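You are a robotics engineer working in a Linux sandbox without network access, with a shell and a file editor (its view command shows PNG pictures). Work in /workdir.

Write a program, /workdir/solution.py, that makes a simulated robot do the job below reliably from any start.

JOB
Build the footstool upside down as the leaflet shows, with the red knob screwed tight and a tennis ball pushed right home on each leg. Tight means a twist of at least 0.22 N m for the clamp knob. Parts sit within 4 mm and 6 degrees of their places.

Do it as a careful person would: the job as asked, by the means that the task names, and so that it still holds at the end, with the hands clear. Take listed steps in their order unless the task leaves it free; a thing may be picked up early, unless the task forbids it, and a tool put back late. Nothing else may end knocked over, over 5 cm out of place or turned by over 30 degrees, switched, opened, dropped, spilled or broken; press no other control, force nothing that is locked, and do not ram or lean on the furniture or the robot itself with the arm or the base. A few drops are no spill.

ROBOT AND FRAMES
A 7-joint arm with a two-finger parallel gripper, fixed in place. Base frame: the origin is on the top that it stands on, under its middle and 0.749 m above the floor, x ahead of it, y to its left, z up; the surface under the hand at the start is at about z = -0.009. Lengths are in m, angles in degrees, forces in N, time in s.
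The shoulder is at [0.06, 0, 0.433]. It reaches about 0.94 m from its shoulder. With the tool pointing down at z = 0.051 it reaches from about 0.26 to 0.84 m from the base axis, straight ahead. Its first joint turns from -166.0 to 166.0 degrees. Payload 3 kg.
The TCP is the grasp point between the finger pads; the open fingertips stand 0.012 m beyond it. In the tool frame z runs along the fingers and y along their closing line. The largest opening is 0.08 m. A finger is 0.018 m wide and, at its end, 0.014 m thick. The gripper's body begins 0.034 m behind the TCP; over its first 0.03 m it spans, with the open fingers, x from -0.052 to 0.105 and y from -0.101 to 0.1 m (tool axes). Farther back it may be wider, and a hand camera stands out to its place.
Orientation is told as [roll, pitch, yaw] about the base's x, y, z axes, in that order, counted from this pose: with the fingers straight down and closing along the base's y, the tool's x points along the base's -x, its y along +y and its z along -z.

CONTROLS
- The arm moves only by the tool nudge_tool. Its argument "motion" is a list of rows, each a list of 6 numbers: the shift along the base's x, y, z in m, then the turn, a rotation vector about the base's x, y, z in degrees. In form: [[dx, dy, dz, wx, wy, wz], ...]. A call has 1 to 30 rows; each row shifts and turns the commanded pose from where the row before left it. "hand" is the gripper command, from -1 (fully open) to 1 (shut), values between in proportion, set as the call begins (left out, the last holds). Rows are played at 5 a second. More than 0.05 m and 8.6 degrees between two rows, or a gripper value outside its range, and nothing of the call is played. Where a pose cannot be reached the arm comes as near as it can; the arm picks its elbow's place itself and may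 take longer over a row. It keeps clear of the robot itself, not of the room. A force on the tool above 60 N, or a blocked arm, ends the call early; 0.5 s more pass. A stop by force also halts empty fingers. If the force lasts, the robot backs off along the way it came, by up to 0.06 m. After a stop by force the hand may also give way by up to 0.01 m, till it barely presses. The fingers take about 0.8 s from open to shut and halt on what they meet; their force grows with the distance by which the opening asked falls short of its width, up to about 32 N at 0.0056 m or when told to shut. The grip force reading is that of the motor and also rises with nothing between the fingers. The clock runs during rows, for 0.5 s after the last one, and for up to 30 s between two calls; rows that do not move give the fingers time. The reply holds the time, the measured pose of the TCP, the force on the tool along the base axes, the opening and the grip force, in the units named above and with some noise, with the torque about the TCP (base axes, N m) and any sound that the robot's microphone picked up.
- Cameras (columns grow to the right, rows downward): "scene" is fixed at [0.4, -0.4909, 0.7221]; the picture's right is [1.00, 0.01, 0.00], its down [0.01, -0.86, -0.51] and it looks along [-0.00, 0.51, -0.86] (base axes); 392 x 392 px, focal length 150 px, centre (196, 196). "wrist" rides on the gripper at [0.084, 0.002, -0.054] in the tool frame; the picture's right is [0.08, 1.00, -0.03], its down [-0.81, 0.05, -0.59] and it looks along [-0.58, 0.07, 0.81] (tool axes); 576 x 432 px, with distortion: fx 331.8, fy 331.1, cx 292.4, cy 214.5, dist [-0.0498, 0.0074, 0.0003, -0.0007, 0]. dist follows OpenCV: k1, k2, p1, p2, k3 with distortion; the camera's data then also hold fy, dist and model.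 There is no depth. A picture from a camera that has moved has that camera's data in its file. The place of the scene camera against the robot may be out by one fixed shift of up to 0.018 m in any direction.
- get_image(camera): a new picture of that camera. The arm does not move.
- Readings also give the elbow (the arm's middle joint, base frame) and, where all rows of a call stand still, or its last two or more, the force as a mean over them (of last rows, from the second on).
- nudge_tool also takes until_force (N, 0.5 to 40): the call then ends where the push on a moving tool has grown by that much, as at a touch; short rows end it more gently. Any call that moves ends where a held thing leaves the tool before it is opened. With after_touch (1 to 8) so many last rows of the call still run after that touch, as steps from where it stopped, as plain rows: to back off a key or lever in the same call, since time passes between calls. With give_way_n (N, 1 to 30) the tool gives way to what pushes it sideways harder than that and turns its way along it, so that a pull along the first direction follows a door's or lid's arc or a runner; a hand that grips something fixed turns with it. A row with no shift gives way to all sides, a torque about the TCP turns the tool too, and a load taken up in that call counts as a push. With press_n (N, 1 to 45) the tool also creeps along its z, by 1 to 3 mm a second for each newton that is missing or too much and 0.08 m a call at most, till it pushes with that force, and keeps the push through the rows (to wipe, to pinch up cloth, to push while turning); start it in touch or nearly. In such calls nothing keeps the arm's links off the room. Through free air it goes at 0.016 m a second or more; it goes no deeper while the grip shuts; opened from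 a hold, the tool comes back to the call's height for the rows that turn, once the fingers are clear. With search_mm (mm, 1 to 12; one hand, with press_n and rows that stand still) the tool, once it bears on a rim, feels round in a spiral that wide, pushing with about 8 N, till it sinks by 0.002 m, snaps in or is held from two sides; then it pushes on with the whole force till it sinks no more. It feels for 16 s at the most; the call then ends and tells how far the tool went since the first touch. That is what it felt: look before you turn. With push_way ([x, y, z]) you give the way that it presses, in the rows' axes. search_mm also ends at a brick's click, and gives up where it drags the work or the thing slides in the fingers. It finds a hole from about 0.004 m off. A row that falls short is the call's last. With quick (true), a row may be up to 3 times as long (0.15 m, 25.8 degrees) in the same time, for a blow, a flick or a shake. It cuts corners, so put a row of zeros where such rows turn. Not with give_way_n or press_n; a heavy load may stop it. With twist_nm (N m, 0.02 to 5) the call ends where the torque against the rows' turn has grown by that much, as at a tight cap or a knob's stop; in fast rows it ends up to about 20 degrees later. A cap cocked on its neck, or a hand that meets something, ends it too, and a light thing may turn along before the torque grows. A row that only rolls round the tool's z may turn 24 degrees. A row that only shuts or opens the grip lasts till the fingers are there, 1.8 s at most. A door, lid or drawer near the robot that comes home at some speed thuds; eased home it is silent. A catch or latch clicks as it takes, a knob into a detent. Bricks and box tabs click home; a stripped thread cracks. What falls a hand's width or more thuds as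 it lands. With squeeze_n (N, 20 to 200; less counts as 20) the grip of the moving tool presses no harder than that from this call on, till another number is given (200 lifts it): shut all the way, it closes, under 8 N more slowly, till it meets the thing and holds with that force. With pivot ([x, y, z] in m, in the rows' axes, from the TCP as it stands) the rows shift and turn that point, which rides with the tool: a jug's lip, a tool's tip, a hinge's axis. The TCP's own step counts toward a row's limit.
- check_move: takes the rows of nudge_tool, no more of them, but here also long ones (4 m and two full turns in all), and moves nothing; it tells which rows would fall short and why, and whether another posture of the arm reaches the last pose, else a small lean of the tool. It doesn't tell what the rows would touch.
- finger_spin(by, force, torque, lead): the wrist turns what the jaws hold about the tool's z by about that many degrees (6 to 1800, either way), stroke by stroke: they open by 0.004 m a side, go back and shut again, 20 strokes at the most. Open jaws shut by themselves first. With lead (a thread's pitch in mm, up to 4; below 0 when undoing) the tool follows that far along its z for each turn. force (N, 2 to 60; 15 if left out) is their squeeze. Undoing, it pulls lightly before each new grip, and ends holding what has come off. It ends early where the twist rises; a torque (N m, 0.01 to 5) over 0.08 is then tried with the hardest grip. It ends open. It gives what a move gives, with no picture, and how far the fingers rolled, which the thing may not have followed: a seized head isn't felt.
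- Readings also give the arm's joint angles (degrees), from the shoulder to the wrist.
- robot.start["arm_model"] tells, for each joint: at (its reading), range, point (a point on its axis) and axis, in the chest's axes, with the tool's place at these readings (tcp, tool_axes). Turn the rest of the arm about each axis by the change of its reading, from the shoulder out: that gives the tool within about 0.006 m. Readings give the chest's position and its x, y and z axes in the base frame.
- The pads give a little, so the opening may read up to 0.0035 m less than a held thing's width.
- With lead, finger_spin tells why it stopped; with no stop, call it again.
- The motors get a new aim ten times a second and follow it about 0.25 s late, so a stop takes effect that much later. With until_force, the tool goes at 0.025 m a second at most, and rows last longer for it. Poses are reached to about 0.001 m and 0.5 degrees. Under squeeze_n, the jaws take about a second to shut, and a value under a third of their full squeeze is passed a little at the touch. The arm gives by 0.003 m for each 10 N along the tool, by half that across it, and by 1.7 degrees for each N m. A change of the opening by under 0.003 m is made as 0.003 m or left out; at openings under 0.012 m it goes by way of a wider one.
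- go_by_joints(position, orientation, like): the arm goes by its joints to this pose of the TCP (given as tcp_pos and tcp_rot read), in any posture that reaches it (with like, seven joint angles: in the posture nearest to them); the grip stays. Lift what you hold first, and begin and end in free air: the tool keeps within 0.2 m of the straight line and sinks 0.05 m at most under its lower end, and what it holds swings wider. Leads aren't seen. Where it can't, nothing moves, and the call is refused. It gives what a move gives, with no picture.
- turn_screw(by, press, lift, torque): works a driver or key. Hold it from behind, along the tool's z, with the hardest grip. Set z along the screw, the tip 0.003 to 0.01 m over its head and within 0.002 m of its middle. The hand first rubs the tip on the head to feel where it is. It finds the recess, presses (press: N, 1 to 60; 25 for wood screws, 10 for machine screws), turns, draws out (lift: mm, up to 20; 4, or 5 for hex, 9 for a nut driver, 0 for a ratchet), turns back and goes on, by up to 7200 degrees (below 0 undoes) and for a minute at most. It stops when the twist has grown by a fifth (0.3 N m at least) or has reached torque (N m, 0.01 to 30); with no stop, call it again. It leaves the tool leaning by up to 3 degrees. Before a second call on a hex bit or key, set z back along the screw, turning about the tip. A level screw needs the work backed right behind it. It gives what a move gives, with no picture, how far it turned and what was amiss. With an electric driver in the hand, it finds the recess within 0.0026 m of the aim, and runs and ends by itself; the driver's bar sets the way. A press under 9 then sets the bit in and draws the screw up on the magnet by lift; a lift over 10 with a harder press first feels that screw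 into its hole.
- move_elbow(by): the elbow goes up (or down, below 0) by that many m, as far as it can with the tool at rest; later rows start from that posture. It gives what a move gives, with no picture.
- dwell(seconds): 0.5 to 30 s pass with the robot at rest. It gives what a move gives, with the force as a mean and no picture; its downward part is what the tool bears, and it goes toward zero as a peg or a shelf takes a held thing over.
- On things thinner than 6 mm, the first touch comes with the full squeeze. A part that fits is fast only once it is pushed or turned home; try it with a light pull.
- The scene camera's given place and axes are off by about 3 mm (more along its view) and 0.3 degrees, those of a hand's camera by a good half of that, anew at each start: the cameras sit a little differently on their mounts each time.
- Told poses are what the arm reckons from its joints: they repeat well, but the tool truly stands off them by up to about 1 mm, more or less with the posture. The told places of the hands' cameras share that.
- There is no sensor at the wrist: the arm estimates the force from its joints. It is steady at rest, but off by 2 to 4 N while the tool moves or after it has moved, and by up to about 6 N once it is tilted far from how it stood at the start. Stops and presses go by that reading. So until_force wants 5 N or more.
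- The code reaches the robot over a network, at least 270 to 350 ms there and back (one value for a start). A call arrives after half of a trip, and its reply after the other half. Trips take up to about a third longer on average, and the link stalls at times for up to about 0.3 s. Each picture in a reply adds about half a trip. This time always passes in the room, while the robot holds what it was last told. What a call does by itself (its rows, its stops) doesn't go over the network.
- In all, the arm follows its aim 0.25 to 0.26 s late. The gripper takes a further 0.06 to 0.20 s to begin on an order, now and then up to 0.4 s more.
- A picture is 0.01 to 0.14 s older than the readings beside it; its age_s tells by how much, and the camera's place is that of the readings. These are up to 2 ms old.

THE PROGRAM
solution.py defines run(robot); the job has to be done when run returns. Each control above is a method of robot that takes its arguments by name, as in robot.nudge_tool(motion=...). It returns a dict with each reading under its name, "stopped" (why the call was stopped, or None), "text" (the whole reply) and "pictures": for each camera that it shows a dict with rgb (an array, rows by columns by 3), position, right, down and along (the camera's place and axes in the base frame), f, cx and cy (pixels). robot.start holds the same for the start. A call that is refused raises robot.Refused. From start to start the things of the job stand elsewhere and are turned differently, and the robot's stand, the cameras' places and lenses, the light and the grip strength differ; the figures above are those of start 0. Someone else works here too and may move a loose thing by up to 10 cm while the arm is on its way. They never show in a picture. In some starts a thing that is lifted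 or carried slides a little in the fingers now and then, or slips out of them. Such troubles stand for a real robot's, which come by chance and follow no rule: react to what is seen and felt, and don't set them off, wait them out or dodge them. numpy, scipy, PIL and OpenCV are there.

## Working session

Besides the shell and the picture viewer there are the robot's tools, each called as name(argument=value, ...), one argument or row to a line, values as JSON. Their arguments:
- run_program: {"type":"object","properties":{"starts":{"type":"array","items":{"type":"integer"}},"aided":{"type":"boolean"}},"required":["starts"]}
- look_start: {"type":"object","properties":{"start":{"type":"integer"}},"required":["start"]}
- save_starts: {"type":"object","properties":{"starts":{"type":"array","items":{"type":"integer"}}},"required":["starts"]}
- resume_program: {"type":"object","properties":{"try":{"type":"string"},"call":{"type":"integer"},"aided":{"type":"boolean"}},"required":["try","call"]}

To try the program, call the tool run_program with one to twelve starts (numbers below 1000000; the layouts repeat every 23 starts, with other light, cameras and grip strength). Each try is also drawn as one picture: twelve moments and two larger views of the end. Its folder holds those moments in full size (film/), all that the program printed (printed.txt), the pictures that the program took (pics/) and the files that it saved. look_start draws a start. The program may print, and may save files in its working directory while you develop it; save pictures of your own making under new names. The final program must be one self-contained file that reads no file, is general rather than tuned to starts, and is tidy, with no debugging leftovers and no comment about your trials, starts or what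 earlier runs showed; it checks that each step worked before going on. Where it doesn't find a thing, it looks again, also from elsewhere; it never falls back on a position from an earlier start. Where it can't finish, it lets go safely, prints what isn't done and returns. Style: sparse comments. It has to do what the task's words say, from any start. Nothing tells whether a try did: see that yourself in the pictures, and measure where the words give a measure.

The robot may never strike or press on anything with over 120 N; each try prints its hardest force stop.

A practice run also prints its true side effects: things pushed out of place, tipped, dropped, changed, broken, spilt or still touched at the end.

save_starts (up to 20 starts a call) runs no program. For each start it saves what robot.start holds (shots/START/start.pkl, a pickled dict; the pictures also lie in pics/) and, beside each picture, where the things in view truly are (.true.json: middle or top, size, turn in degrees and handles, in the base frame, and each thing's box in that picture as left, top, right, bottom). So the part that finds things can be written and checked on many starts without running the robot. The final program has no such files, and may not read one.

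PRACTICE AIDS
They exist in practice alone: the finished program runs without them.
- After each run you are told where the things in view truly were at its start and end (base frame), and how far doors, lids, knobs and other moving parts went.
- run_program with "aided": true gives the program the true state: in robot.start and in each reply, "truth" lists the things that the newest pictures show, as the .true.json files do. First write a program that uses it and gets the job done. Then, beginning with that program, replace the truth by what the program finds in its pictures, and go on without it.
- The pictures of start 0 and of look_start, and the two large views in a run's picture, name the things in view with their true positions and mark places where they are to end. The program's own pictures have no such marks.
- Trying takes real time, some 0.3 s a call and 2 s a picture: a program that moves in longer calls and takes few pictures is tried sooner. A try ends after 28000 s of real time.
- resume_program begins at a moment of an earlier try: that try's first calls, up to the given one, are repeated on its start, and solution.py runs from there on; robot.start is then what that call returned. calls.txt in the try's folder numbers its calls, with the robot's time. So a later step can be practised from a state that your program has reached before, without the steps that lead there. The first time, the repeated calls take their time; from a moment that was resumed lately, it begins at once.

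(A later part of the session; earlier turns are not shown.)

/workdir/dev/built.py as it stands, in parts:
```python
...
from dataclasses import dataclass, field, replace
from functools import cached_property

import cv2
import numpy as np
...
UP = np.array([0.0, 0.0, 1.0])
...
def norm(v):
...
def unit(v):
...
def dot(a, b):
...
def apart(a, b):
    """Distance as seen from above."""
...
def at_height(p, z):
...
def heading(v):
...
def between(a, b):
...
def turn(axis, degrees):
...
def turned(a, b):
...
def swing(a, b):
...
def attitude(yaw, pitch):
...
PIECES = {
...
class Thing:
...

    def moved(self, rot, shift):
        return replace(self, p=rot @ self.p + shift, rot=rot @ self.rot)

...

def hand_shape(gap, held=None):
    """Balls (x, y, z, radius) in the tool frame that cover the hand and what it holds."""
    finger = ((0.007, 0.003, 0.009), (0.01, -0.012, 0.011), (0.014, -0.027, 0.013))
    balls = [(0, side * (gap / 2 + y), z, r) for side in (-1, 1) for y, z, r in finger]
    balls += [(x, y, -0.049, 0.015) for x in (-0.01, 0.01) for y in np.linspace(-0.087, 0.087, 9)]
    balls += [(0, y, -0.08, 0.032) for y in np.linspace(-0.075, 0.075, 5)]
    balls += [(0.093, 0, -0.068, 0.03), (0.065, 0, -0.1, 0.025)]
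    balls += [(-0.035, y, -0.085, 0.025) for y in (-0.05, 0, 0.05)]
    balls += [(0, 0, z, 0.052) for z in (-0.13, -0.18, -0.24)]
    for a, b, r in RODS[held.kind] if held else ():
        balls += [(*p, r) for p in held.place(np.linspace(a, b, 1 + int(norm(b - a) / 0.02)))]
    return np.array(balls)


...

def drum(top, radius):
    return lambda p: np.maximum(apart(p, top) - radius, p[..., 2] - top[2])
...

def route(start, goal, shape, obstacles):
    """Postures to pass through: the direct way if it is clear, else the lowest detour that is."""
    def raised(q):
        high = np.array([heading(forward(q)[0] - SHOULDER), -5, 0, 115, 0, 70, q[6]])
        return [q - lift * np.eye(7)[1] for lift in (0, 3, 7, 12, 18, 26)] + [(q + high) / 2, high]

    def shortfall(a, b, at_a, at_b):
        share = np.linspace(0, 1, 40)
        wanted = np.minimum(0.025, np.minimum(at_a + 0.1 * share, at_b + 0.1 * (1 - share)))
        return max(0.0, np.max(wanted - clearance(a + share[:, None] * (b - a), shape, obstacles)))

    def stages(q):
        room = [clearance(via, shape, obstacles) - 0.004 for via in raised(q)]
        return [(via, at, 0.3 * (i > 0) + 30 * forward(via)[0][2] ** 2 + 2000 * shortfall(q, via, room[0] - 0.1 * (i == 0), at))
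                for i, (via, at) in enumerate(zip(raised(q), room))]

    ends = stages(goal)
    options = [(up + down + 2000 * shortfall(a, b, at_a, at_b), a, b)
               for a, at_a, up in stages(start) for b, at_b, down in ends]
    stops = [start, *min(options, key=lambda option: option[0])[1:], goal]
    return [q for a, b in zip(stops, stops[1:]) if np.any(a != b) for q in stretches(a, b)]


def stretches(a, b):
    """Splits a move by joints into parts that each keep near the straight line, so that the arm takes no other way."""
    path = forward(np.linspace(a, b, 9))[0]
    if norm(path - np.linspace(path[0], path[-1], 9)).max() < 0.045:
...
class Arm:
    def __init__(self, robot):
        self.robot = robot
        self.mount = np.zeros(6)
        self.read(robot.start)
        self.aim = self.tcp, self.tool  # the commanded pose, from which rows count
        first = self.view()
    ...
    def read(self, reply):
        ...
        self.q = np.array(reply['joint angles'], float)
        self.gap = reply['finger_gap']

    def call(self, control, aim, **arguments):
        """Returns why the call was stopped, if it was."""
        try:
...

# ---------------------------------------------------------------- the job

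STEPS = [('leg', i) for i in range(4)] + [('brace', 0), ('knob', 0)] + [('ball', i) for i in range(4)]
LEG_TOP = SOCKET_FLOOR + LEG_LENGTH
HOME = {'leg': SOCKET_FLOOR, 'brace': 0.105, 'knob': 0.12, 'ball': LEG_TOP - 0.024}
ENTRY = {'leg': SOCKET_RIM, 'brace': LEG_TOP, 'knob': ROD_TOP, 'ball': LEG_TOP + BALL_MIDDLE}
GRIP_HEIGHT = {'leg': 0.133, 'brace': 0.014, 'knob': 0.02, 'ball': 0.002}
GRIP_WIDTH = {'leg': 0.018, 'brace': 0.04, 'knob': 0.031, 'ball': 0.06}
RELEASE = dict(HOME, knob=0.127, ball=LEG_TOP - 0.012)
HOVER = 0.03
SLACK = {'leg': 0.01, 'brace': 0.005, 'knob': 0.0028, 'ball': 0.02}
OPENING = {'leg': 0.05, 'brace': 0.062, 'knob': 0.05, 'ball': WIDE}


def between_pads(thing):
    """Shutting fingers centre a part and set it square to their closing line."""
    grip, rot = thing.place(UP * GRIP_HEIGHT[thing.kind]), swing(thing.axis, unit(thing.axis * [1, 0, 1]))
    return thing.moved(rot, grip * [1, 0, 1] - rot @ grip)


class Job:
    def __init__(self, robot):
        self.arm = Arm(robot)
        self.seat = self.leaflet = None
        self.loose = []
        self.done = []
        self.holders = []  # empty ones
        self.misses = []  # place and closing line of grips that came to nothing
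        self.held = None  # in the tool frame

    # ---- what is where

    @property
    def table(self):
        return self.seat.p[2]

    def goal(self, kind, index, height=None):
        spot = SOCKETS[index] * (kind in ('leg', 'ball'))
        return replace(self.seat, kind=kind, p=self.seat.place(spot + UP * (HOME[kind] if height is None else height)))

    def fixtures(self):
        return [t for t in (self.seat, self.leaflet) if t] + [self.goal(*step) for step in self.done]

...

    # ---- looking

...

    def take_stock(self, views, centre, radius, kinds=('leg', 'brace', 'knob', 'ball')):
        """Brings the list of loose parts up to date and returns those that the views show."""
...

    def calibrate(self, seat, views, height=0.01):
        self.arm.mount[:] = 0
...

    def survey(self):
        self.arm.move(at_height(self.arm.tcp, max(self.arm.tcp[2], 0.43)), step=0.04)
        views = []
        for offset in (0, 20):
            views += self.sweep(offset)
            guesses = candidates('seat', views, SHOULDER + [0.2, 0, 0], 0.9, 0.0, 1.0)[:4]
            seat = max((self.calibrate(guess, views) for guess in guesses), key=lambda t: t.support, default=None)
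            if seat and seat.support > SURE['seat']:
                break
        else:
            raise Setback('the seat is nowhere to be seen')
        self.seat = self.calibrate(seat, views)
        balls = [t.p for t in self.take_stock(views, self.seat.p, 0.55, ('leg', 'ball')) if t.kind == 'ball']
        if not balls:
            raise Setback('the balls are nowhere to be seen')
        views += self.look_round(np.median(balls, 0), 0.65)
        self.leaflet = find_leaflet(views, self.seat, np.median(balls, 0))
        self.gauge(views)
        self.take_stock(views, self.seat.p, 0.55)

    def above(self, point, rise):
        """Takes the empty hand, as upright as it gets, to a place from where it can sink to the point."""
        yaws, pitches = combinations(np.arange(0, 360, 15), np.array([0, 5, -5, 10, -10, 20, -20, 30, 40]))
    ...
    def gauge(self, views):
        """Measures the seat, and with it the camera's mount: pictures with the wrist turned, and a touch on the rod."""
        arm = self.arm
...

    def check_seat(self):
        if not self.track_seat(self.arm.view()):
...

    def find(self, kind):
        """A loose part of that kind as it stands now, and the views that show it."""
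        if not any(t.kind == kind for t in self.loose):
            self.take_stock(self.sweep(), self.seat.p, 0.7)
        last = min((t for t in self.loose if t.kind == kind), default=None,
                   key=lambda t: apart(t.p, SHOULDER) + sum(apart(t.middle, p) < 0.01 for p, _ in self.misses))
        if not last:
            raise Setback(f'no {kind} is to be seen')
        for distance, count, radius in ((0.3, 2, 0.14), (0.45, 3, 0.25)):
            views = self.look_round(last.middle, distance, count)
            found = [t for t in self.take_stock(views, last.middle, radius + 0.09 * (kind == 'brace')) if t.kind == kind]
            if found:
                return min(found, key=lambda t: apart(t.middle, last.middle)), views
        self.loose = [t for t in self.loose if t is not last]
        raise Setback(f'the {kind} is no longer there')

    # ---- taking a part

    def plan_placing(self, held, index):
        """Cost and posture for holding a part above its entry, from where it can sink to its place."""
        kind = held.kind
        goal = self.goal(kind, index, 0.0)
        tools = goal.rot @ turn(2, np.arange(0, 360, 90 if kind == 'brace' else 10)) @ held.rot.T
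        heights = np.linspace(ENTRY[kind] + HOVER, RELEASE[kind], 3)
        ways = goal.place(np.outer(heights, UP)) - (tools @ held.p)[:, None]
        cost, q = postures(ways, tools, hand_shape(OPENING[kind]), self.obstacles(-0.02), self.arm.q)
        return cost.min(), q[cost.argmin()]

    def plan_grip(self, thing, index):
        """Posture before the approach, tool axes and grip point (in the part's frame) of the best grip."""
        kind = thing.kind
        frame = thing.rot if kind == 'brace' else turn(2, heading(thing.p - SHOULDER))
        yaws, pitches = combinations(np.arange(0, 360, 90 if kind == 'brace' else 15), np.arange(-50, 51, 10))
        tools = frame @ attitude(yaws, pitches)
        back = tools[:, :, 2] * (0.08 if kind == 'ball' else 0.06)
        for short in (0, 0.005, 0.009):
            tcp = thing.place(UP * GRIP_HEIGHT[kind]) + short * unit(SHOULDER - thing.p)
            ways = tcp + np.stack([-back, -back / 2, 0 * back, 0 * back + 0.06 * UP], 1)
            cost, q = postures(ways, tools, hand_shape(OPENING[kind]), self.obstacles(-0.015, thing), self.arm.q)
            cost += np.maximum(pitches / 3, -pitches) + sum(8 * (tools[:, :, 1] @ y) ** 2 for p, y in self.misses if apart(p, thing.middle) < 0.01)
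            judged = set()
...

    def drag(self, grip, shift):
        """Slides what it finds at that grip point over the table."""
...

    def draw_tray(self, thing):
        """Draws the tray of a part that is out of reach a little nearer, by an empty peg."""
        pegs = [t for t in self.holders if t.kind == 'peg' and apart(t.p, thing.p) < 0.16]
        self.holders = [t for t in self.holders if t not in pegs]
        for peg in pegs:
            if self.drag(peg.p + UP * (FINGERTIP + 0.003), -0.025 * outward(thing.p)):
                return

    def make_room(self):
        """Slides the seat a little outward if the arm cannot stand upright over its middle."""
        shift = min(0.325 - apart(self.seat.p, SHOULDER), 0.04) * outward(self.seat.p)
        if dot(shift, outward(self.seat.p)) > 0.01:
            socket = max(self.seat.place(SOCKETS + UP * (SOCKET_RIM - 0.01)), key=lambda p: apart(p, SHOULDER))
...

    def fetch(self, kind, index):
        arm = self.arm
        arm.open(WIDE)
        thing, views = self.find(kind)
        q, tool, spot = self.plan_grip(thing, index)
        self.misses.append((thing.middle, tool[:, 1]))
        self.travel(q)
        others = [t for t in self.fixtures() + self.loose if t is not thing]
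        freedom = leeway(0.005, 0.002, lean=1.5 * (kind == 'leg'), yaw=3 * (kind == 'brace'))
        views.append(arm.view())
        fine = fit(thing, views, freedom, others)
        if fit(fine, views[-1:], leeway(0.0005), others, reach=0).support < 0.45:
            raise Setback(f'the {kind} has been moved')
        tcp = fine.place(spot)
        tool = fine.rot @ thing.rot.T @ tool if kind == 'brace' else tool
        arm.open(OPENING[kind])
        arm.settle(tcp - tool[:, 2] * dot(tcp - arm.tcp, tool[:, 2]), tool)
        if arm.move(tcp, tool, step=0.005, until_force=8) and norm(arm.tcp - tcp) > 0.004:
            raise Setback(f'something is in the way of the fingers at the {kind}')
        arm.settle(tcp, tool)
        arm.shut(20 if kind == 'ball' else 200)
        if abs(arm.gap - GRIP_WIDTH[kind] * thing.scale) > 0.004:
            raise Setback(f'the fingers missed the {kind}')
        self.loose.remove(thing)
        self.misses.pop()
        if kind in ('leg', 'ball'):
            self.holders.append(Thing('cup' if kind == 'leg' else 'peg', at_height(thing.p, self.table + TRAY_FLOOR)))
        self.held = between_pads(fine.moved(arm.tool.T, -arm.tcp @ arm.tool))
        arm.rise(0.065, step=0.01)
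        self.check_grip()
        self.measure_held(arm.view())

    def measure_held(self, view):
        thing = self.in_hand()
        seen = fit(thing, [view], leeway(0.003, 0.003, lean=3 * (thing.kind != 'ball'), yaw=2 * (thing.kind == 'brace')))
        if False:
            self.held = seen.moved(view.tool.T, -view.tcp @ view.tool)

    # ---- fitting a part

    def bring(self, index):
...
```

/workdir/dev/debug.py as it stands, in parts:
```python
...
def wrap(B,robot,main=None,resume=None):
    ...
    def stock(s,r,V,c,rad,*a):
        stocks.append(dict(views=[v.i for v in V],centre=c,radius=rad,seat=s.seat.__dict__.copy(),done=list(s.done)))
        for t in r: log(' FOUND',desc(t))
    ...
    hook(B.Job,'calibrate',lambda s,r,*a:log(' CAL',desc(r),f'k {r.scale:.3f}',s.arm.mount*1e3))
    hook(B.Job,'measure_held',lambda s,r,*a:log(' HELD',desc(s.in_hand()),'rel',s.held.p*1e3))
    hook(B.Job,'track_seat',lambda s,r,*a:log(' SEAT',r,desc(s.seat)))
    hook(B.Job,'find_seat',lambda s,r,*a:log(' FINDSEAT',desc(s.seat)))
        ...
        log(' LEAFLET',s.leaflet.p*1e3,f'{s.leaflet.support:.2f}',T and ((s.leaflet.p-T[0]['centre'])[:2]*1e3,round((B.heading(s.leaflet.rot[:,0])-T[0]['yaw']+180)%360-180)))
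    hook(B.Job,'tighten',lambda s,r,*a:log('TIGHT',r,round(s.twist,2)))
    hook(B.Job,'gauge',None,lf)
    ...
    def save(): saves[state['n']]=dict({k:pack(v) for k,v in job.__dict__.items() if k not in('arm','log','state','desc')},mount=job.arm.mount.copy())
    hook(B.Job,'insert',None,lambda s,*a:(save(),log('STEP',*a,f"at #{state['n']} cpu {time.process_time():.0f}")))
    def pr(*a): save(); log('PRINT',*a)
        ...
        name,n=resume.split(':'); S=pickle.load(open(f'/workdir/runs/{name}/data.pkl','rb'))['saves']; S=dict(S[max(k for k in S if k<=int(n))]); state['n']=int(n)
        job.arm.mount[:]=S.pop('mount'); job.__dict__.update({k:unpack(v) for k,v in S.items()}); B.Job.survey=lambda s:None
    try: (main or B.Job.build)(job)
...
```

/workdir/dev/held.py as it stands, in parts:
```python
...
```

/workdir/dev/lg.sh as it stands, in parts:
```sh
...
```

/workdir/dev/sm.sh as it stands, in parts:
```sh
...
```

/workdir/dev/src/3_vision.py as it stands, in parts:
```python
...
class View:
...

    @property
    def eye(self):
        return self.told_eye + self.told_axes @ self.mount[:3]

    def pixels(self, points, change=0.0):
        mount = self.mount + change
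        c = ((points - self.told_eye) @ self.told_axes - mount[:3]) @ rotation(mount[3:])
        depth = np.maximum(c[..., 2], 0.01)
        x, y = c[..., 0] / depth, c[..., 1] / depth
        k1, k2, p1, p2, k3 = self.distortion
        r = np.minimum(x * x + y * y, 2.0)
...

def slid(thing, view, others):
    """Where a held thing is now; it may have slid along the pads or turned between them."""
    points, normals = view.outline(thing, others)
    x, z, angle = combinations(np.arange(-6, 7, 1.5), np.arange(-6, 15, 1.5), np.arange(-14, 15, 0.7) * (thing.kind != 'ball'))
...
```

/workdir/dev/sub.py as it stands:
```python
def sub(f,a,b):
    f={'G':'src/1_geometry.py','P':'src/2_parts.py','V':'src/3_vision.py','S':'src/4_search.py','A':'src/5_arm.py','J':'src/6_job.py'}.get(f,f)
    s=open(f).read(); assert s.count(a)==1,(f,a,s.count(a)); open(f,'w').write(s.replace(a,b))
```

```bash
cd /workdir/dev && cp -r src ../tmp/src_v1 && python3 - <<'E'
from sub import sub
s=open('src/3_vision.py').read(); open('slid.txt','w').write(s[s.index('\n\ndef slid'):]); open('src/3_vision.py','w').write(s[:s.index('\n\ndef slid')])
s=open('src/5_arm.py').read()
a=s.index('def route('); b=s.index('def stretches')
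s=s[:a]+'''def route(start, goal, shape, obstacles):
    """Postures to pass through: the direct way if it is clear, else the lowest detour that is; None if none is."""
    def crowding(a, b):
        share = np.linspace(0, 1, 40)
        clear = clearance(a + share[:, None] * (b - a), shape, obstacles)
        wanted = np.minimum(0.029, np.minimum(clear[0] + 0.1 * share, clear[-1] + 0.1 * (1 - share))) - 0.004
        return np.inf if clear.min() < min(clear[0], clear[-1], 0.008) - 0.004 else 2000 * np.max(wanted - clear, initial=0)

    def ascents(q):
        tcp, tool, _ = forward(q)
        lifted = tcp + np.outer([0.025, 0.05, 0.08, 0.12, 0.17, 0.23], UP)
        cost, vias = postures(lifted[:, None], np.tile(tool, (6, 1, 1)), shape, obstacles, q)
        ways = [[q]] + [[q, via] for via in vias[np.isfinite(cost)]]
        high = np.array([heading(tcp - SHOULDER), -5, 0, 115, 0, 70, q[6]])
        ways += [ways[-1] + [via] for via in (ways[-1][-1] - 12 * np.eye(7)[1], (ways[-1][-1] + high) / 2, high)]
        return [(0.3 * len(way) + 30 * forward(way[-1])[0][2] ** 2 + sum(map(crowding, way, way[1:])) / 4, way) for way in ways]

    least, stops = np.inf, None
    for (up, first), (down, last) in sorted(product(ascents(start), ascents(goal)), key=lambda pair: pair[0][0] + pair[1][0]):
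        cost = up + down + (up + down < least and crowding(first[-1], last[-1]))
        if cost < least:
            least, stops = cost, first + last[::-1]
    return stops and [q for a, b in zip(stops, stops[1:]) for q in stretches(a, b)]


'''+s[b:]
open('src/5_arm.py','w').write(s)
sub('G',"from functools import cached_property\n","from functools import cached_property\nfrom itertools import product\n")
sub('A','''def hand_shape(gap, held=None):
    """Balls (x, y, z, radius) in the tool frame that cover the hand and what it holds."""
    finger = ((0.007, 0.003, 0.009), (0.01, -0.012, 0.011), (0.014, -0.027, 0.013))
    balls = [(0, side * (gap / 2 + y), z, r) for side in (-1, 1) for y, z, r in finger]
    balls += [(x, y, -0.049, 0.015) for x in (-0.01, 0.01) for y in np.linspace(-0.087, 0.087, 9)]
    balls += [(0, y, -0.08, 0.032) for y in np.linspace(-0.075, 0.075, 5)]
    balls += [(0.093, 0, -0.068, 0.03), (0.065, 0, -0.1, 0.025)]
    balls += [(-0.035, y, -0.085, 0.025) for y in (-0.05, 0, 0.05)]
    balls += [(0, 0, z, 0.052) for z in (-0.13, -0.18, -0.24)]
''','''# Balls (x, y, z, radius) in the tool frame that cover the gripper's body and its camera.
BODY = np.array([(x, y, -0.049, 0.015) for x in (-0.01, 0.01) for y in np.linspace(-0.087, 0.087, 9)]
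                + [(0, y, -0.08, 0.032) for y in np.linspace(-0.075, 0.075, 5)]
                + [(0.093, 0, -0.068, 0.03), (0.065, 0, -0.1, 0.025)]
                + [(-0.035, y, -0.085, 0.025) for y in (-0.05, 0, 0.05)]
                + [(0, 0, z, 0.052) for z in (-0.13, -0.18, -0.24)])


def body_clearance(tcp, tools, obstacles):
    centres = tcp[:, None] + BODY[:, :3] @ np.swapaxes(tools, 1, 2)
    return np.min([(distance(centres) - BODY[:, 3]).min(1) for distance in obstacles], 0)


def fingertips(gap):
    return block([-0.009, 0.009], [-gap / 2 - 0.012, gap / 2 + 0.012], [FINGERTIP])


def depth(points, tools):
    """How far below the TCP these points of the tool frame reach."""
    return -(tools[:, 2] @ points.T).min(1)


def hand_shape(gap, held=None):
    """Balls that cover the whole hand and what it holds."""
    finger = ((0.007, 0.003, 0.009), (0.01, -0.012, 0.011), (0.014, -0.027, 0.013))
    balls = [(0, side * (gap / 2 + y), z, r) for side in (-1, 1) for y, z, r in finger]
''')
sub('A',"    return np.array(balls)\n","    return np.vstack([BODY, balls])\n")
sub('A',"def drum(top","def ground(z):\n    return lambda p: p[..., 2] - z\n\n\ndef drum(top")
sub('A',"        self.mount = np.zeros(6)\n","        self.mount = np.zeros(6)\n        self.snapped = False\n")
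sub('A',"        self.gap = reply['finger_gap']\n","        self.gap = reply['finger_gap']\n        self.load = reply['wrist_force'][2]\n        self.snapped |= 'snap' in reply.get('text', '')\n")
sub('V',"        depth = np.maximum(c[..., 2], 0.01)\n        x, y = c[..., 0] / depth, c[..., 1] / depth\n","        x, y = (c[..., i] / np.maximum(c[..., 2], 0.01) for i in (0, 1))\n")
sub('P',"""    def moved(self""","""    @property
    def hull(self):
        return self.place(np.vstack([*PIECES[self.kind], np.zeros(3)]))

    def moved(self""")

s=open('src/6_job.py').read()
def part(a,b): return s[s.index(a):s.index(b)]
look=part('    # ---- looking','    def take_stock')
calib=part('    def calibrate','    def survey')
above=part('    def above','    def check_seat').replace(": pictures with the wrist turned, and a touch on the rod.",", in pictures with the wrist turned.")
drag=part('    def drag','    def draw_tray'); room=part('    def make_room','    def fetch')
new='''# ---------------------------------------------------------------- the job

STEPS = [('leg', i) for i in range(4)] + [('brace', 0), ('knob', 0)] + [('ball', i) for i in range(4)]
LEG_TOP = SOCKET_FLOOR + LEG_LENGTH
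# Heights on the stool: where a part ends, where it begins to go on, and how far it slides on freely.
HOME = {'leg': SOCKET_FLOOR, 'brace': 0.105, 'knob': 0.12, 'ball': LEG_TOP - 0.024}
ENTRY = {'leg': SOCKET_RIM, 'brace': LEG_TOP, 'knob': ROD_TOP, 'ball': LEG_TOP + BALL_MIDDLE}
REST = dict(HOME, knob=0.127)
SLACK = {'leg': 0.014, 'brace': 0.01, 'knob': 0.0028, 'ball': 0.03}
HOVER = 0.03
GRIP_HEIGHT = {'leg': 0.133, 'brace': 0.012, 'knob': 0.02, 'ball': 0.0}
GRIP_WIDTH = {'leg': 0.018, 'brace': 0.04, 'knob': 0.031, 'ball': 0.06}
OPENING = {kind: width + 0.02 for kind, width in GRIP_WIDTH.items()}


def between_pads(thing):
    """Shutting fingers centre a part and set it square to their closing line."""
    grip, rot = thing.p - dot(thing.p, thing.axis) * thing.axis, swing(thing.axis, unit(thing.axis * [1, 0, 1]))
    return thing.moved(rot, grip * [1, 0, 1] - rot @ grip)


class Job:
    def __init__(self, robot):
        self.arm = Arm(robot)
        self.seat = self.leaflet = None
        self.loose = []
        self.holders = []
        self.clearings = []  # flat spots from which a part has been taken
        self.misses = []  # place and closing line of grips that came to nothing
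        self.placed = []  # steps whose part is on the stool
        self.done = []  # steps whose part is also fast
        self.held = None  # in the tool frame

    # ---- what is where

    @property
    def table(self):
        return self.seat.p[2]

    def goal(self, kind, index, height=None):
        spot = SOCKETS[index] * (kind in ('leg', 'ball'))
        return replace(self.seat, kind=kind, p=self.seat.place(spot + UP * (HOME[kind] if height is None else height)))

    def fixtures(self):
        return [t for t in (self.seat, self.leaflet) if t] + [self.goal(*step) for step in self.placed]

    def missing(self, kind):
        return sum(step[0] == kind and step not in self.placed for step in STEPS)

    def obstacles(self, floor=0.0, but=None):
        floor = self.table + floor if self.leaflet else LEAFLET[2] + 0.02
        things = [t for t in self.fixtures() + self.loose + self.holders if t is not but]
        return STAND + [ground(floor)] + [distance for t in things for distance in solids(t)]

    def in_hand(self):
        return self.held.moved(self.arm.tool, self.arm.tcp)

    def lose(self, thing, why):
        self.loose.insert(0, Thing(thing.kind, at_height(thing.middle, self.table + BALL_MIDDLE * (thing.kind == 'ball'))))
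        raise Setback(f'the {thing.kind} {why}')

    def check_grip(self):
        if self.held and (self.arm.gap < 0.55 * GRIP_WIDTH[self.held.kind] or 'left the tool' in str(self.arm.reply['stopped'])):
            thing, self.held = self.in_hand(), None
            self.lose(thing, 'slipped out of the fingers')

    def travel(self, q):
        stops = route(self.arm.q, q, hand_shape(self.arm.gap, self.held), self.obstacles(0.015))
        if not stops:
            raise Setback('there is no clear way')
        for stop in stops:
            stopped = self.arm.glide(stop) if self.held else self.arm.go(stop)
            self.check_grip()
            if stopped:
                raise Setback('the arm met something on its way')

'''+look+'''    def take_stock(self, views, centre, radius, kinds=tuple(HOME), anyhow=None):
        """Brings the list of loose parts up to date and returns those that the views show."""
        seen = []
        for kind in filter(self.missing, kinds):
            found = detect(kind, views, centre, radius, self.table, self.seat.scale, self.fixtures(), kind == anyhow)
            found = found[:self.missing(kind)]
            if kind == anyhow == 'ball':
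                found = [with_hole(t, views, self.fixtures() + [f for f in found if f is not t]) for t in found]
            unseen = [t for t in self.loose if t.kind == kind and all(apart(t.middle, f.middle) > 0.02 for f in found)]
            unseen.sort(key=lambda t: (t.support == 0, -apart(t.p, centre)))
            self.loose = [t for t in self.loose if t.kind != kind] + (found + unseen)[:self.missing(kind)]
            seen += found
        return seen

'''+calib+'''    def survey(self):
        self.seat = self.leaflet = None
        self.arm.move(at_height(self.arm.tcp, max(self.arm.tcp[2], 0.43)), step=0.04)
        views = []
        for offset in (0, 20):
            views += self.sweep(offset)
            guesses = candidates('seat', views, SHOULDER + [0.2, 0, 0], 0.9, 0.0, 1.0)[:4]
            seat = max((self.calibrate(guess, views) for guess in guesses), key=lambda t: t.support, default=None)
            if seat and seat.support > SURE['seat']:
                self.seat = self.calibrate(seat, views)
                balls = [t.p for t in self.take_stock(views, self.seat.p, 0.55, ('leg', 'ball')) if t.kind == 'ball']
                if balls:
                    break
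        else:
            raise Setback('the seat or the balls are nowhere to be seen')
        views += self.look_round(np.median(balls, 0), 0.65)
        self.leaflet = find_leaflet(views, self.seat, np.median(balls, 0))
        self.gauge(views)
        self.holders = [Thing('cup' if t.kind == 'leg' else 'peg', at_height(t.p, self.table + TRAY_FLOOR))
                        for t in self.take_stock(views, self.seat.p, 0.55) if t.kind in ('leg', 'ball')]

'''+above.replace('for step in self.done]','for step in self.placed]')+'''    def find(self, kind):
        """A loose part of that kind as it lies now, and the views that show it. One that got lost comes first."""
        parts = [t for t in self.loose if t.kind == kind]
        parts.sort(key=lambda t: (t.support > 0, apart(t.p, SHOULDER) + len(self.missed(t))))
        place = parts[0].middle if parts else self.seat.middle

        def search(views, centre, radius):
            found = self.take_stock(views, centre, radius + 0.09 * (kind == 'brace'), anyhow=kind)
            found = [t for t in found if t.kind == kind and all(apart(t.middle, other.middle) > 0.015 for other in parts[1:])]
            return sorted(found, key=lambda t: apart(t.middle, centre))

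        for distance, count, radius in ((0.3, 2, 0.14), (0.45, 3, 0.3), (None, None, 0.75)):
            views = self.look_round(place, distance, count) if distance else self.sweep()
            for thing in search(views, place, radius)[:2]:
                if count == 2 and thing.tilt < 5 and apart(thing.middle, place) < 0.05:
                    return thing, views
                closer = self.look_round(thing.middle, 0.28, 3)
                for confirmed in search(closer, thing.middle, 0.14):
                    return confirmed, closer
        self.loose = [t for t in self.loose if t not in parts[:1]]
        raise Setback(f'the {kind} is nowhere to be seen')

    def inspect(self, kind, index):
        """How far a part stands above its place on the stool. If it is not there, it counts as loose again."""
        views = [self.arm.view()]
        for again in (True, False):
            if not any(map(self.track_seat, views)):
                self.find_seat()
            goal = self.goal(kind, index)
            others = [self.seat] + [self.goal(*step) for step in self.placed if step != (kind, index) and step[0] != 'brace']
            seen = fit(goal, views, leeway(0.001, 0.004, lean=1.5 * (kind == 'leg'), yaw=kind == 'brace'), others, 0.008)
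            if seen.support > (0.65 if again else 0.45) and norm(seen.p - goal.p) < (0.003 if again else 0.02):
                return seen.p[2] - goal.p[2]
            if again:
                views = self.look_round(goal.middle, 0.3, 3)
        self.placed.remove((kind, index))
        return self.lose(goal, 'is not in its place')

    # ---- taking a part

    def missed(self, thing):
        return [line for place, line in self.misses if apart(place, thing.middle) < 0.01]

    def plan_placing(self, held, index):
        """Cost and posture for holding a part above its entry, from where it can sink to its place."""
        kind = held.kind
        goal = self.goal(kind, index, 0.0)
        tools = goal.rot @ turn(2, np.arange(0, 360, 90 if kind == 'brace' else 10)) @ held.rot.T
        heights = np.linspace(ENTRY[kind] + HOVER, REST[kind], 3)
        ways = goal.place(np.outer(heights, UP)) - (tools @ held.p)[:, None]
        cost, q = postures(ways, tools, hand_shape(OPENING[kind]), self.obstacles(), self.arm.q)
        return cost.min(), q[cost.argmin()]

    def grips(self, thing, short):
        """TCP places, tool axes and leans against the part's axis with which the fingers get round it."""
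        kind, lying = thing.kind, thing.tilt > 15
        if kind == 'brace':
            frame, yaws, pitches = thing.rot, np.arange(0, 360, 90), np.arange(-12, 13, 3)
        else:
            frame = swing(UP, thing.axis) @ turn(2, heading(thing.axis if lying else thing.p - SHOULDER))
            yaws, pitches = np.arange(0, 360, 15), np.arange(-160, 161, 10)
        heights = {'leg': [0.135, 0.115, 0.095], 'knob': [0.013]}.get(lying and kind, [GRIP_HEIGHT[kind]])
        heights, yaws, pitches = combinations(heights, yaws, pitches)
        tools = frame @ attitude(yaws, pitches)
        tcp = thing.place(np.outer(heights, UP)) + short * unit(SHOULDER - thing.p) - 0.002 * (kind == 'ball') * tools[:, :, 2]
        lift = np.maximum(thing.hull[:, 2].min() + depth(fingertips(OPENING[kind]), tools) - tcp[:, 2], 0) * (kind != 'brace')
        tcp[:, 2] += lift
        ok = (lift < 0.007) & (between(tools[:, :, 2], -UP) < 66)
        ok &= body_clearance(tcp, tools, [ground(self.table + 0.008), *solids(thing)]) > 0
        return tcp[ok], tools[ok], pitches[ok]

    def plan_grip(self, thing, index):
        """Posture before the approach, TCP place and tool axes of the best grip."""
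        kind = thing.kind
        for short in (0, 0.005, 0.009):
            tcp, tools, pitches = self.grips(thing, short)
            back = tools[:, :, 2] * (0.08 if kind == 'ball' else 0.06)
            ways = np.stack([tcp - back, tcp - back / 2, tcp, tcp + 0.06 * UP], 1)
            cost, q = postures(ways, tools, hand_shape(OPENING[kind]), self.obstacles(-0.02, thing), self.arm.q)
            cost += np.maximum(pitches / 3, -pitches / 2) * (1 + 2 * (kind == 'brace')) + 200 * np.abs(tools[:, 2, 1]) ** 3
            cost += sum(8 * (tools[:, :, 1] @ line) ** 2 for line in self.missed(thing))
            judged = set()
            while np.isfinite(cost).any():
                i = cost.argmin()
                if pitches[i] in judged:
                    return q[i], tcp[i], tools[i]
                judged.add(pitches[i])
                cost[pitches == pitches[i]] += min(self.plan_placing(thing.moved(tools[i].T, -tcp[i] @ tools[i]), index)[0], 50)
        self.misses.append((thing.middle, UP))
        if apart(thing.p, SHOULDER) > 0.8:
            self.draw_tray(thing)
        raise Setback(f'the {kind} cannot be gripped where it is')

'''+drag+'''    def draw_tray(self, thing):
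        """Draws the tray of a part that is out of reach a little nearer, by an empty peg."""
        near = [t for t in self.holders + self.loose if apart(t.p, thing.p) < 0.2]
        shift = -0.025 * outward(thing.p)
        for peg in sorted(near, key=lambda t: apart(t.p, SHOULDER)):
            empty = peg.kind == 'peg' and all(apart(peg.p, t.p) > 0.04 for t in self.loose)
            if empty and self.drag(peg.p + UP * (FINGERTIP + 0.003), shift):
                for t in near:
                    t.p = t.p + shift
                return

'''+room+'''    def fetch(self, kind, index):
        """Picks up a part of that kind and returns it as it lay."""
        arm = self.arm
        arm.open(WIDE)
        thing, views = self.find(kind)
        q, tcp, tool = self.plan_grip(thing, index)
        self.misses.append((thing.middle, tool[:, 1]))
        arm.open(OPENING[kind])
        self.travel(q)
        others = [t for t in self.fixtures() + self.loose + self.holders if t is not thing]
        lean = 3 * (kind != 'ball') if thing.tilt > 5 else 1.5 * (kind == 'leg')
        views.append(arm.view())
        fine = fit(thing, views, leeway(0.005, 0.002, lean, yaw=3 if kind == 'brace' else lean), others)
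        if fit(fine, views[-1:], leeway(0.0007, 0.0007), others, reach=0.002).support < 0.4:
            raise Setback(f'the {kind} has been moved')
        tcp, tool = fine.place((tcp - thing.p) @ thing.rot / thing.scale), tool
        if kind == 'brace':
            tool = fine.rot @ thing.rot.T @ tool
        ahead = tool[:, 2]
        arm.settle(tcp - ahead * dot(tcp - arm.tcp, ahead), tool)
        arm.move(tcp + 0.002 * (kind == 'brace') * ahead, tool, step=0.004, until_force=8)
        if dot(tcp - arm.tcp, ahead) > (0.012 if thing.tilt > 15 else 0.006):
            raise Setback(f'something is in the way of the fingers at the {kind}')
        arm.shut(20 if kind == 'ball' else 200)
        if abs(arm.gap - GRIP_WIDTH[kind] * thing.scale) > 0.004:
            arm.open(OPENING[kind])
            raise Setback(f'the fingers missed the {kind}')
        self.loose.remove(thing)
        self.misses.pop()
        if kind in ('brace', 'knob') and thing.tilt < 3 and thing.p[2] < self.table + 2 * TRAY_FLOOR:
            self.clearings.append(thing.p)
        self.held = between_pads(fine.moved(arm.tool.T, -arm.tcp @ arm.tool))
        arm.rise(0.065, step=0.01)
        self.check_grip()
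        return fine

    def put_down(self):
        """Sets the held part down on a clear spot, as nearly upright as the hand allows."""
        arm, held = self.arm, self.held
        spots = self.seat.place(circle(0.085, SEAT_TOP, 4)) if held.kind == 'leg' else np.array(self.clearings)
        if not len(spots):
            spots = at_height(arm.tcp, self.table)[None]
        which, yaws, tilts = combinations(np.arange(len(spots)), np.arange(0, 360, 20), np.arange(-130, 131, 10))
        tools = attitude(yaws, tilts + np.degrees(np.arctan2(held.axis[0], -held.axis[2])))
        tcp = spots[which] - tools @ held.middle
        tcp[:, 2] = spots[which, 2] + depth(np.vstack([held.hull, fingertips(arm.gap)]), tools)
        ok = body_clearance(tcp, tools, [ground(self.table + 0.008)]) > 0
        tcp, tools = tcp[ok], tools[ok]
        ways = np.stack([tcp + 0.05 * UP, tcp + 0.004 * UP, tcp - 0.05 * tools[:, :, 2]], 1)
        cost, q = postures(ways, tools, hand_shape(OPENING[held.kind], held), self.obstacles(-0.02), arm.q)
        best = np.argmin(cost + np.abs(tilts[ok]))
        if not np.isfinite(cost[best]):
            raise Setback(f'there is no room to set the {held.kind} down')
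        self.travel(q[best])
        arm.move(tcp[best] - 0.008 * UP, tools[best], step=0.0025, until_force=6)
        self.check_grip()
        self.loose.insert(0, replace(self.in_hand(), support=0.0))
        self.let_go()
        arm.move(ways[best, 2], step=0.01)

    # ---- fitting a part

    def bring(self, index):
        for trusting in (False, True):
            cost, q = self.plan_placing(self.held, index)
            if not np.isfinite(cost):
                raise Setback(f'the {self.held.kind} cannot be brought to its place')
            self.travel(q)
            before = self.seat
            if not self.track_seat(self.arm.view()) and not trusting:
                self.find_seat()
            elif apart(before.p, self.seat.p) < 0.01:
                return

    def line_up(self, index, offset):
        """Holds the part upright just above its entry, shifted across and along the closing line."""
        arm, thing = self.arm, self.in_hand()
        goal = self.goal(thing.kind, index, ENTRY[thing.kind] + 0.015)
        tool = swing(thing.axis, UP) @ arm.tool
        if thing.kind == 'brace':
            tool = turn(2, 45 - (heading(thing.rot[:, 0] @ goal.rot) + 45) % 90) @ tool
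        tcp = goal.p - tool @ self.held.p + np.dot(offset, [np.cross(tool[:, 1], UP), tool[:, 1]])
        if tcp[2] > arm.tcp[2]:
            arm.rise(tcp[2] - arm.tcp[2] + 0.003, step=0.01)
        arm.settle(tcp, tool)
        self.check_grip()

    def sink(self, index):
        """Lowers the part till it bears on something and tells whether that is where it should."""
        arm, kind = self.arm, self.held.kind

        def short():
            self.check_grip()
            return self.in_hand().p[2] - self.goal(kind, index, REST[kind]).p[2]

        for _ in range(5):
            before = short()
            if not arm.rise(-before - 0.008, step=0.0025, until_force=8) and short() < -0.0065:
                raise Setback(f'the {kind} found nothing to bear on')
            if short() > SLACK[kind]:
                arm.press(12)
            if not SLACK[kind] < short() < before - 0.002:
                break
        return short() <= SLACK[kind]

    def let_go(self):
        self.arm.open(OPENING[self.held.kind])
        self.held = None

    def withdraw(self):
        self.arm.move(at_height(self.arm.tcp, max(self.table + 0.25, self.arm.tcp[2] + 0.03)))

    def insert(self, kind, index):
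        """Takes a part, turning it upright first if need be, and slides it to its place."""
        for _ in range(4):
            lying = not self.held and self.fetch(kind, index).tilt > 15
            if not (lying and kind == 'knob') and np.isfinite(self.plan_placing(self.held, index)[0]):
                break
            self.put_down()
        else:
            raise Setback(f'the {kind} cannot be turned upright')
        self.bring(index)
        self.arm.snapped = False
        offsets = [(0, 0), (4, 0), (-4, 0), (0, 3), (0, -3), (8, 0), (-8, 0), (12, 0), (-12, 0), (16, 0), (-16, 0)]
        for offset in offsets[:{'knob': 5, 'brace': 7}.get(kind)]:
            self.line_up(index, np.array(offset) / 1000)
            if self.sink(index):
                self.let_go()
                self.placed.append((kind, index))
                self.withdraw()
                return
        self.line_up(index, (0, 0))
        self.put_down()
        raise Setback(f'the {kind} did not go on')

    def spin_knob(self):
        """Runs the knob down by its top, where the hand can turn above the legs."""
        arm = self.arm
        spot = self.seat.place(UP * LEG_TOP) - UP * (PALM - 0.003)
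        arm.open(OPENING['knob'])
        self.above(spot, 0.06)
        for _ in range(6):
            arm.settle(spot, swing(arm.tool[:, 2], -UP) @ arm.tool)
            if arm.call('finger_spin', arm.aim, by=540, force=20, torque=0.2, lead=0.1):
                break
        arm.open(OPENING['knob'])
        self.withdraw()

    def tighten(self, least):
        """Short strokes between the legs, pressing down so that the seat stays, till the twist reaches `least`."""
        arm = self.arm
        grip = UP * (HOME['knob'] + GRIP_HEIGHT['knob'])
        grips = attitude(np.arange(4) * 90 + 8, np.zeros(4))
        ways = np.tile(self.seat.place([grip + 0.06 * UP, grip]), (4, 1, 1))
        cost, q = postures(ways, self.seat.rot @ grips, hand_shape(arm.gap), self.obstacles(), arm.q, room=-0.01)
        best = np.argmin(cost + 100 * (q[:, 6] > LIMITS[6, 1] - 25))
        self.travel(q[best])
        for _ in range(7):
            arm.settle(self.seat.place(grip), self.seat.rot @ grips[best])
            twist = self.stroke()
            if twist > least:
                break
            self.track_seat(arm.view())
        self.withdraw()
        return twist > least

    def stroke(self):
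        """Turns the knob a little and returns the twist that this took."""
        arm, twists = self.arm, []
        arm.shut()
        while len(twists) < 8 and abs(arm.gap - GRIP_WIDTH['knob']) < 0.005:
            arm.call('nudge_tool', arm.aim, motion=[[0, 0, 0, 0, 0, -2]], press_n=8)
            twists.append(arm.reply['wrist_torque'][2])
        arm.open(OPENING['knob'])
        if len(twists) < 8:
            raise Setback('the fingers have no hold on the knob')
        return np.mean(twists[2:]) - arm.reply['wrist_torque'][2]

    def screw_knob(self):
        for least in (0.45, 0.4, 0.35, 0.3, 0.25):
            self.spin_knob()
            if self.inspect('knob', 0) < 0.004 and self.tighten(least):
                return
        raise Setback('the knob does not get tight')

    def press_ball(self, index):
        """Pushes on the ball with shut fingers, harder and harder, till it snaps home."""
        arm = self.arm
        top = self.goal('ball', index).place(UP * BALL_RADIUS)
        arm.shut()
        if between(arm.tool[:, 2], -UP) > 5 or apart(arm.tcp, top) > 0.02:
            self.above(top + FINGERTIP * UP, 0.06)
        corner = np.array([np.clip(-0.05 * arm.tool[2, 0], -0.008, 0.008), 0, FINGERTIP])
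        tcp = top - arm.tool @ corner
        arm.settle(at_height(tcp, arm.tcp[2]), arm.tool)
        arm.move(tcp - 0.004 * UP, step=0.004, until_force=8)
        for _ in range(12):
            if arm.load > (20 if arm.snapped else 47) or arm.rise(-min(0.004, (52 - arm.load) / 4500), step=0.002):
                break
        self.withdraw()
        if self.inspect('ball', index) > 0.003 and not arm.snapped:
            raise Setback('the ball is not home')

    def fit_part(self, kind, index):
        if (kind, index) not in self.placed:
            self.insert(kind, index)
        self.inspect(kind, index)
        if kind == 'knob':
            self.screw_knob()
        if kind == 'ball':
            self.press_ball(index)
        self.done.append((kind, index))

    # ---- the whole job

    def persist(self, tries, action, *arguments):
        """Tries an action again after each setback and tells whether it worked in the end."""
        for _ in range(tries):
            try:
                action(*arguments)
                return True
            except Setback as setback:
                print(f'Setback: {setback}.')
                with suppress(Setback):
                    self.back_off()
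        return False

    def back_off(self):
        arm = self.arm
        if self.held:
            self.withdraw()
            self.check_grip()
        else:
            arm.move(arm.tcp + 0.06 * unit(0.3 * UP - arm.tool[:, 2]))

    def build(self):
        if self.persist(3, self.survey):
            self.persist(2, self.make_room)
            for step in STEPS:
                if not self.persist(8, self.fit_part, *step):
                    break
        if self.held and not self.persist(2, self.put_down) and self.held:
            self.arm.move(at_height(self.arm.tcp, self.table), step=0.01, until_force=6)
            self.let_go()
        self.withdraw()
        left = [f'{kind} {index + 1}' if kind in ('leg', 'ball') else kind for kind, index in STEPS[len(self.done):]]
        print(f'Not done: {", ".join(left)}.' if left else 'The footstool is built.')


def run(robot):
    Job(robot).build()
'''
open('src/6_job.py','w').write(new)
sub('debug.py',"    hook(B.Job,'measure_held',lambda s,r,*a:log(' HELD',desc(s.in_hand()),'rel',s.held.p*1e3))\n","""    hook(B.Job,'bring',lambda s,r,*a:log(' HELD',desc(s.in_hand()),'rel',s.held.p*1e3))
    hook(B.Job,'inspect',lambda s,r,*a:log(' INSPECT',*a,round(r*1e3,1)))
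    hook(B.Job,'put_down',None,lambda s,*a:log('PUTDOWN',s.held.kind))
    hook(B.Job,'fetch',lambda s,r,*a:log(' GOT',desc(r),'rel pitch',round(np.degrees(np.arctan2(s.held.axis[0],-s.held.axis[2]))),s.held.p*1e3),lambda s,*a:save())
""")
sub('debug.py',"log('TIGHT',r,round(s.twist,2)))","log('TIGHT',r,state.pop('tw',None)))\n    hook(B.Job,'stroke',lambda s,r,*a:state.setdefault('tw',[]).append(round(float(r),2)))")
sub('debug.py',"hook(B.Job,'insert',None","hook(B.Job,'fit_part',None")
sub('debug.py',"done=list(s.done)","done=list(s.placed)")
sub('debug.py',"B.Job.survey=lambda s:None","B.Job.survey=B.Job.make_room=lambda s:None\n        fp=B.Job.fit_part; B.Job.fit_part=lambda s,*a:a in s.done or fp(s,*a)")
sub('sm.sh','"PRINT|','"PRINT [SN]|PUTDOWN|')
E
python3 mk.py; python3 -m pyflakes built.py; python3 t14.py leg any
```

```text
63 rms [0.64 0.61 0.85] max [1.61 1.64 2.32] support [0.68 0.8  0.94] 
miss [] 
false []
python3.13: No module named pyflakes
```

run_program(
  starts=[19],
  aided=true,
)

```text
start 19: the program ran to its end; ended at 1053 s after 404 calls; force stops 0; side effects: none; picture: runs/028_start19/film.png
truly, at the start (base frame, m): footstool leg middle [0.786, 0.408, 0.072], turned -28.0 degrees; footstool leg middle [0.372, -0.121, 0.072], turned -172.0 degrees; footstool leg middle [0.748, 0.352, 0.072], turned 101.0 degrees; footstool leg middle [0.324, -0.168, 0.072], turned -68.0 degrees; cross brace middle [0.279, -0.025, 0.003], turned 44.0 degrees; tennis ball middle [0.708, 0.438, 0.025], turned -23.0 degrees; tennis ball middle [0.653, 0.359, 0.025], turned -150.0 degrees; tennis ball middle [0.628, 0.492, 0.025], turned -118.0 degrees; tennis ball middle [0.574, 0.413, 0.025], turned -148.0 degrees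; clamp knob middle [0.423, -0.095, 0.007], turned -172.0 degrees; footstool seat middle [0.504, 0.167, 0.057], turned -150.0 degrees; brace tray middle [0.305, -0.052, 0.006], turned -136.0 degrees
truly, at the end (base frame, m): footstool leg middle [0.589, 0.143, 0.091], turned -37.0 degrees; footstool leg middle [0.419, 0.189, 0.091], turned -73.0 degrees; footstool leg middle [0.481, 0.081, 0.091], turned 110.0 degrees; footstool leg middle [0.527, 0.251, 0.091], turned 50.0 degrees; cross brace middle [0.504, 0.166, 0.104], turned 120.0 degrees; tennis ball middle [0.589, 0.143, 0.144], turned 18.0 degrees; tennis ball middle [0.419, 0.189, 0.144], turned -120.0 degrees; tennis ball middle [0.481, 0.081, 0.144], turned -89.0 degrees; tennis ball middle [0.527, 0.251, 0.144], turned 172.0 degrees; clamp knob middle [0.504, 0.166, 0.122], turned 124.0 degrees; footstool seat middle [0.504, 0.166, 0.057], turned -150.0 degrees; footstool leaflet middle [0.876, 0.266, 0.119], turned -127.0 degrees; tennis ball tray middle [0.668, 0.406, 0.006], turned -124.0 degrees; brace tray middle [0.304, -0.05, 0.006], turned -136.0 degrees
```

```bash
cd /workdir/dev
./sm.sh 028; grep -E "INSPECT|PRINT" ../runs/028_start19/log.txt | tr -d '\n' | sed 's/INSPECT//g'; echo; grep STEP ../runs/028_start19/log.txt | tr '\n' ' '; echo; grep LETGO ../runs/028_start19/log.txt | sed -E 's/\[[^]]*\] s[0-9.]+ err \[[^]]*\]//; s/yaw.*//' | tr -d '\n'; echo; ./lg.sh 028_start19 386 404 140
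```

```text
== 028_start19 10 done; stuck 0 findseat 0 short 0 TIGHT True [0.18, 0.42, 0.49]
  leg 0 -0.5  leg 1 0.2  leg 2 -0.6  leg 3 -0.7  brace 0 -1.8  knob 0 8.5  knob 0 -0.1  ball 0 -0.2  ball 0 -1.2  ball 1 -0.6  ball 1 -1.8  ball 2 -0.2  ball 2 -1.3  ball 3 0.2  ball 3 -1.3PRINT The footstool is built.
STEP leg 0 at #95 cpu 33 STEP leg 1 at #117 cpu 37 STEP leg 2 at #137 cpu 41 STEP leg 3 at #158 cpu 46 STEP brace 0 at #178 cpu 49 STEP knob 0 at #204 cpu 54 STEP ball 0 at #284 cpu 63 STEP ball 1 at #312 cpu 68 STEP ball 2 at #341 cpu 74 STEP ball 3 at #370 cpu 77 
 LETGO leg  tool [0.6 0.6 1. ] tilt 0.1/0  LETGO leg  tool [0.5 1.  0.6] tilt 0.2/0  LETGO leg  tool [-0.7 -1.2 -0.2] tilt 0.1/0  LETGO leg  tool [-0.1  1.2  1.3] tilt 0.1/0  LETGO brace  tool [0.4 1.  1.3] tilt 0.2/0  LETGO knob  tool [1.  0.1 0.2] tilt 0.2/0  LETGO ball  tool [ 0.9 -1.2 -0.4] tilt 0.1/0  LETGO ball  tool [ 0.2  0.7 -0.4] tilt 0.1/0  LETGO ball  tool [-1.1 -1.1  0.1] tilt 0.2/0  LETGO ball  tool [0.1 1.6 0.1] tilt 0.2/0 
 #386 go_by [16 16 -1 135 0 19 -179] -> [588.9 142. 227.8] [0.2 9.8 -166.2] F [-1.3 1. -0.9] gap 59.3 
 SEAT True seat [504.2 164.5 -8.3] s1.00 tool [-0. 1.5 -0.6] tilt 0.0/0
 HELD ball [589.6 142.2 225.9] s0.91 tool [0.3 0.9 0.9] tilt 0.2/0
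 #388 nudge 1x[0.1 -0.5 -15. 0. 0. -0.1] -> [588.5 141.5 213.6] [0.3 9.8 -166.2] F [-1.9 0.2 0.3] gap 59.3 
 #389 nudge 30x[0. 0. -75.4 ] until=8 -> [588.8 141.3 145.6] [0.2 9.8 -166.1] F [-1.2 0.3 0.5] gap 61.2 row 29: 
 LETGO ball [589.5 141.5 143.7] s0.91 tool [0.1 1.6 0.1] tilt 0.2/0
 #390 nudge hand=-1.0 -> [588.7 141.3 145.5] [0.2 9.8 -166.1] F [-1.2 0.4 0. ] gap 80.2 
 #391 nudge 5x[-0.1 0. 96.1 ] -> [588.2 141.6 241.3] [0.2 9.8 -166.2] F [-1.4 1.2 -3.2] gap 80.2 
 SEAT True seat [504.3 164.5 -8.3] s1.00 tool [0.1 1.5 -0.5] tilt 0.0/0
 INSPECT ball 3 0.2
 #393 nudge hand=1.0 -> [588.3 141.7 241.4] [0.2 9.8 -166.2] F [-1.6 0.7 -2.7] gap 0.0 
 #394 go_by [15 16 0 128 0 36 -165] -> [589.6 141.9 247.1] [0.1 0. 179.8] F [-0.5 0.4 -2. ] gap 0.0 
 #395 nudge 1x[0. 0. -0.3 -0.1 0. -0.1] -> [589.8 141.8 247.4] [0.1 0.1 179.9] F [-0.3 0.2 -1.8] gap 0.0 
 #396 nudge 16x[0. 0. -63.7 ] until=8 -> [589.5 141.5 187. ] [0.1 0. 179.9] F [-1.6 0.5 0.4] gap 0.0 row 16: 
 #397 nudge 3x[0. 0. -4. ] -> [589.8 141.6 186.9] [0.1 0.1 179.9] F [-4.8 -0.3 8.9] gap 0.0 
 #398 nudge 3x[0. 0. -4. ] -> [590.5 141.8 186.8] [0. 0.3 179.9] F [-6.5 -0.2 17. ] gap 0.0 
 #399 nudge 3x[0. 0. -4. ] -> [590.7 142.1 186.7] [0. 0.4 179.9] F [-8.3 -2.2 23.3] gap 0.0 
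 #400 nudge 3x[0. 0. -4. ] -> [591. 142.2 186.7] [0. 0.5 179.9] F [-10.3 -2. 31.7] gap 0.0 
 #401 nudge 3x[0. 0. -4. ] -> [591. 142.1 185.7] [0. 0.5 179.9] F [-13.6 -2.6 39.2] gap 0.0 ['snap']
 #402 nudge 3x[0. 0. 56. ] -> [588.9 141.8 223.3] [0.1 0.1 179.9] F [-0.2 -0.3 -0.9] gap 0.0 
 SEAT True seat [504.5 164.9 -8.3] s0.98 tool [0.5 1.1 -0.5] tilt 0.0/0
 INSPECT ball 3 -1.3
 #404 nudge 2x[0. 0. 30. ] -> [589.2 141.7 253.6] [0.1 0.1 179.9] F [-1. -0.5 -1.9] gap 0.0 
PRINT The footstool is built.
END [('leg', 0), ('leg', 1), ('leg', 2), ('leg', 3), ('brace', 0), ('knob', 0), ('ball', 0), ('ball', 1), ('ball', 2), ('ball', 3)]
```

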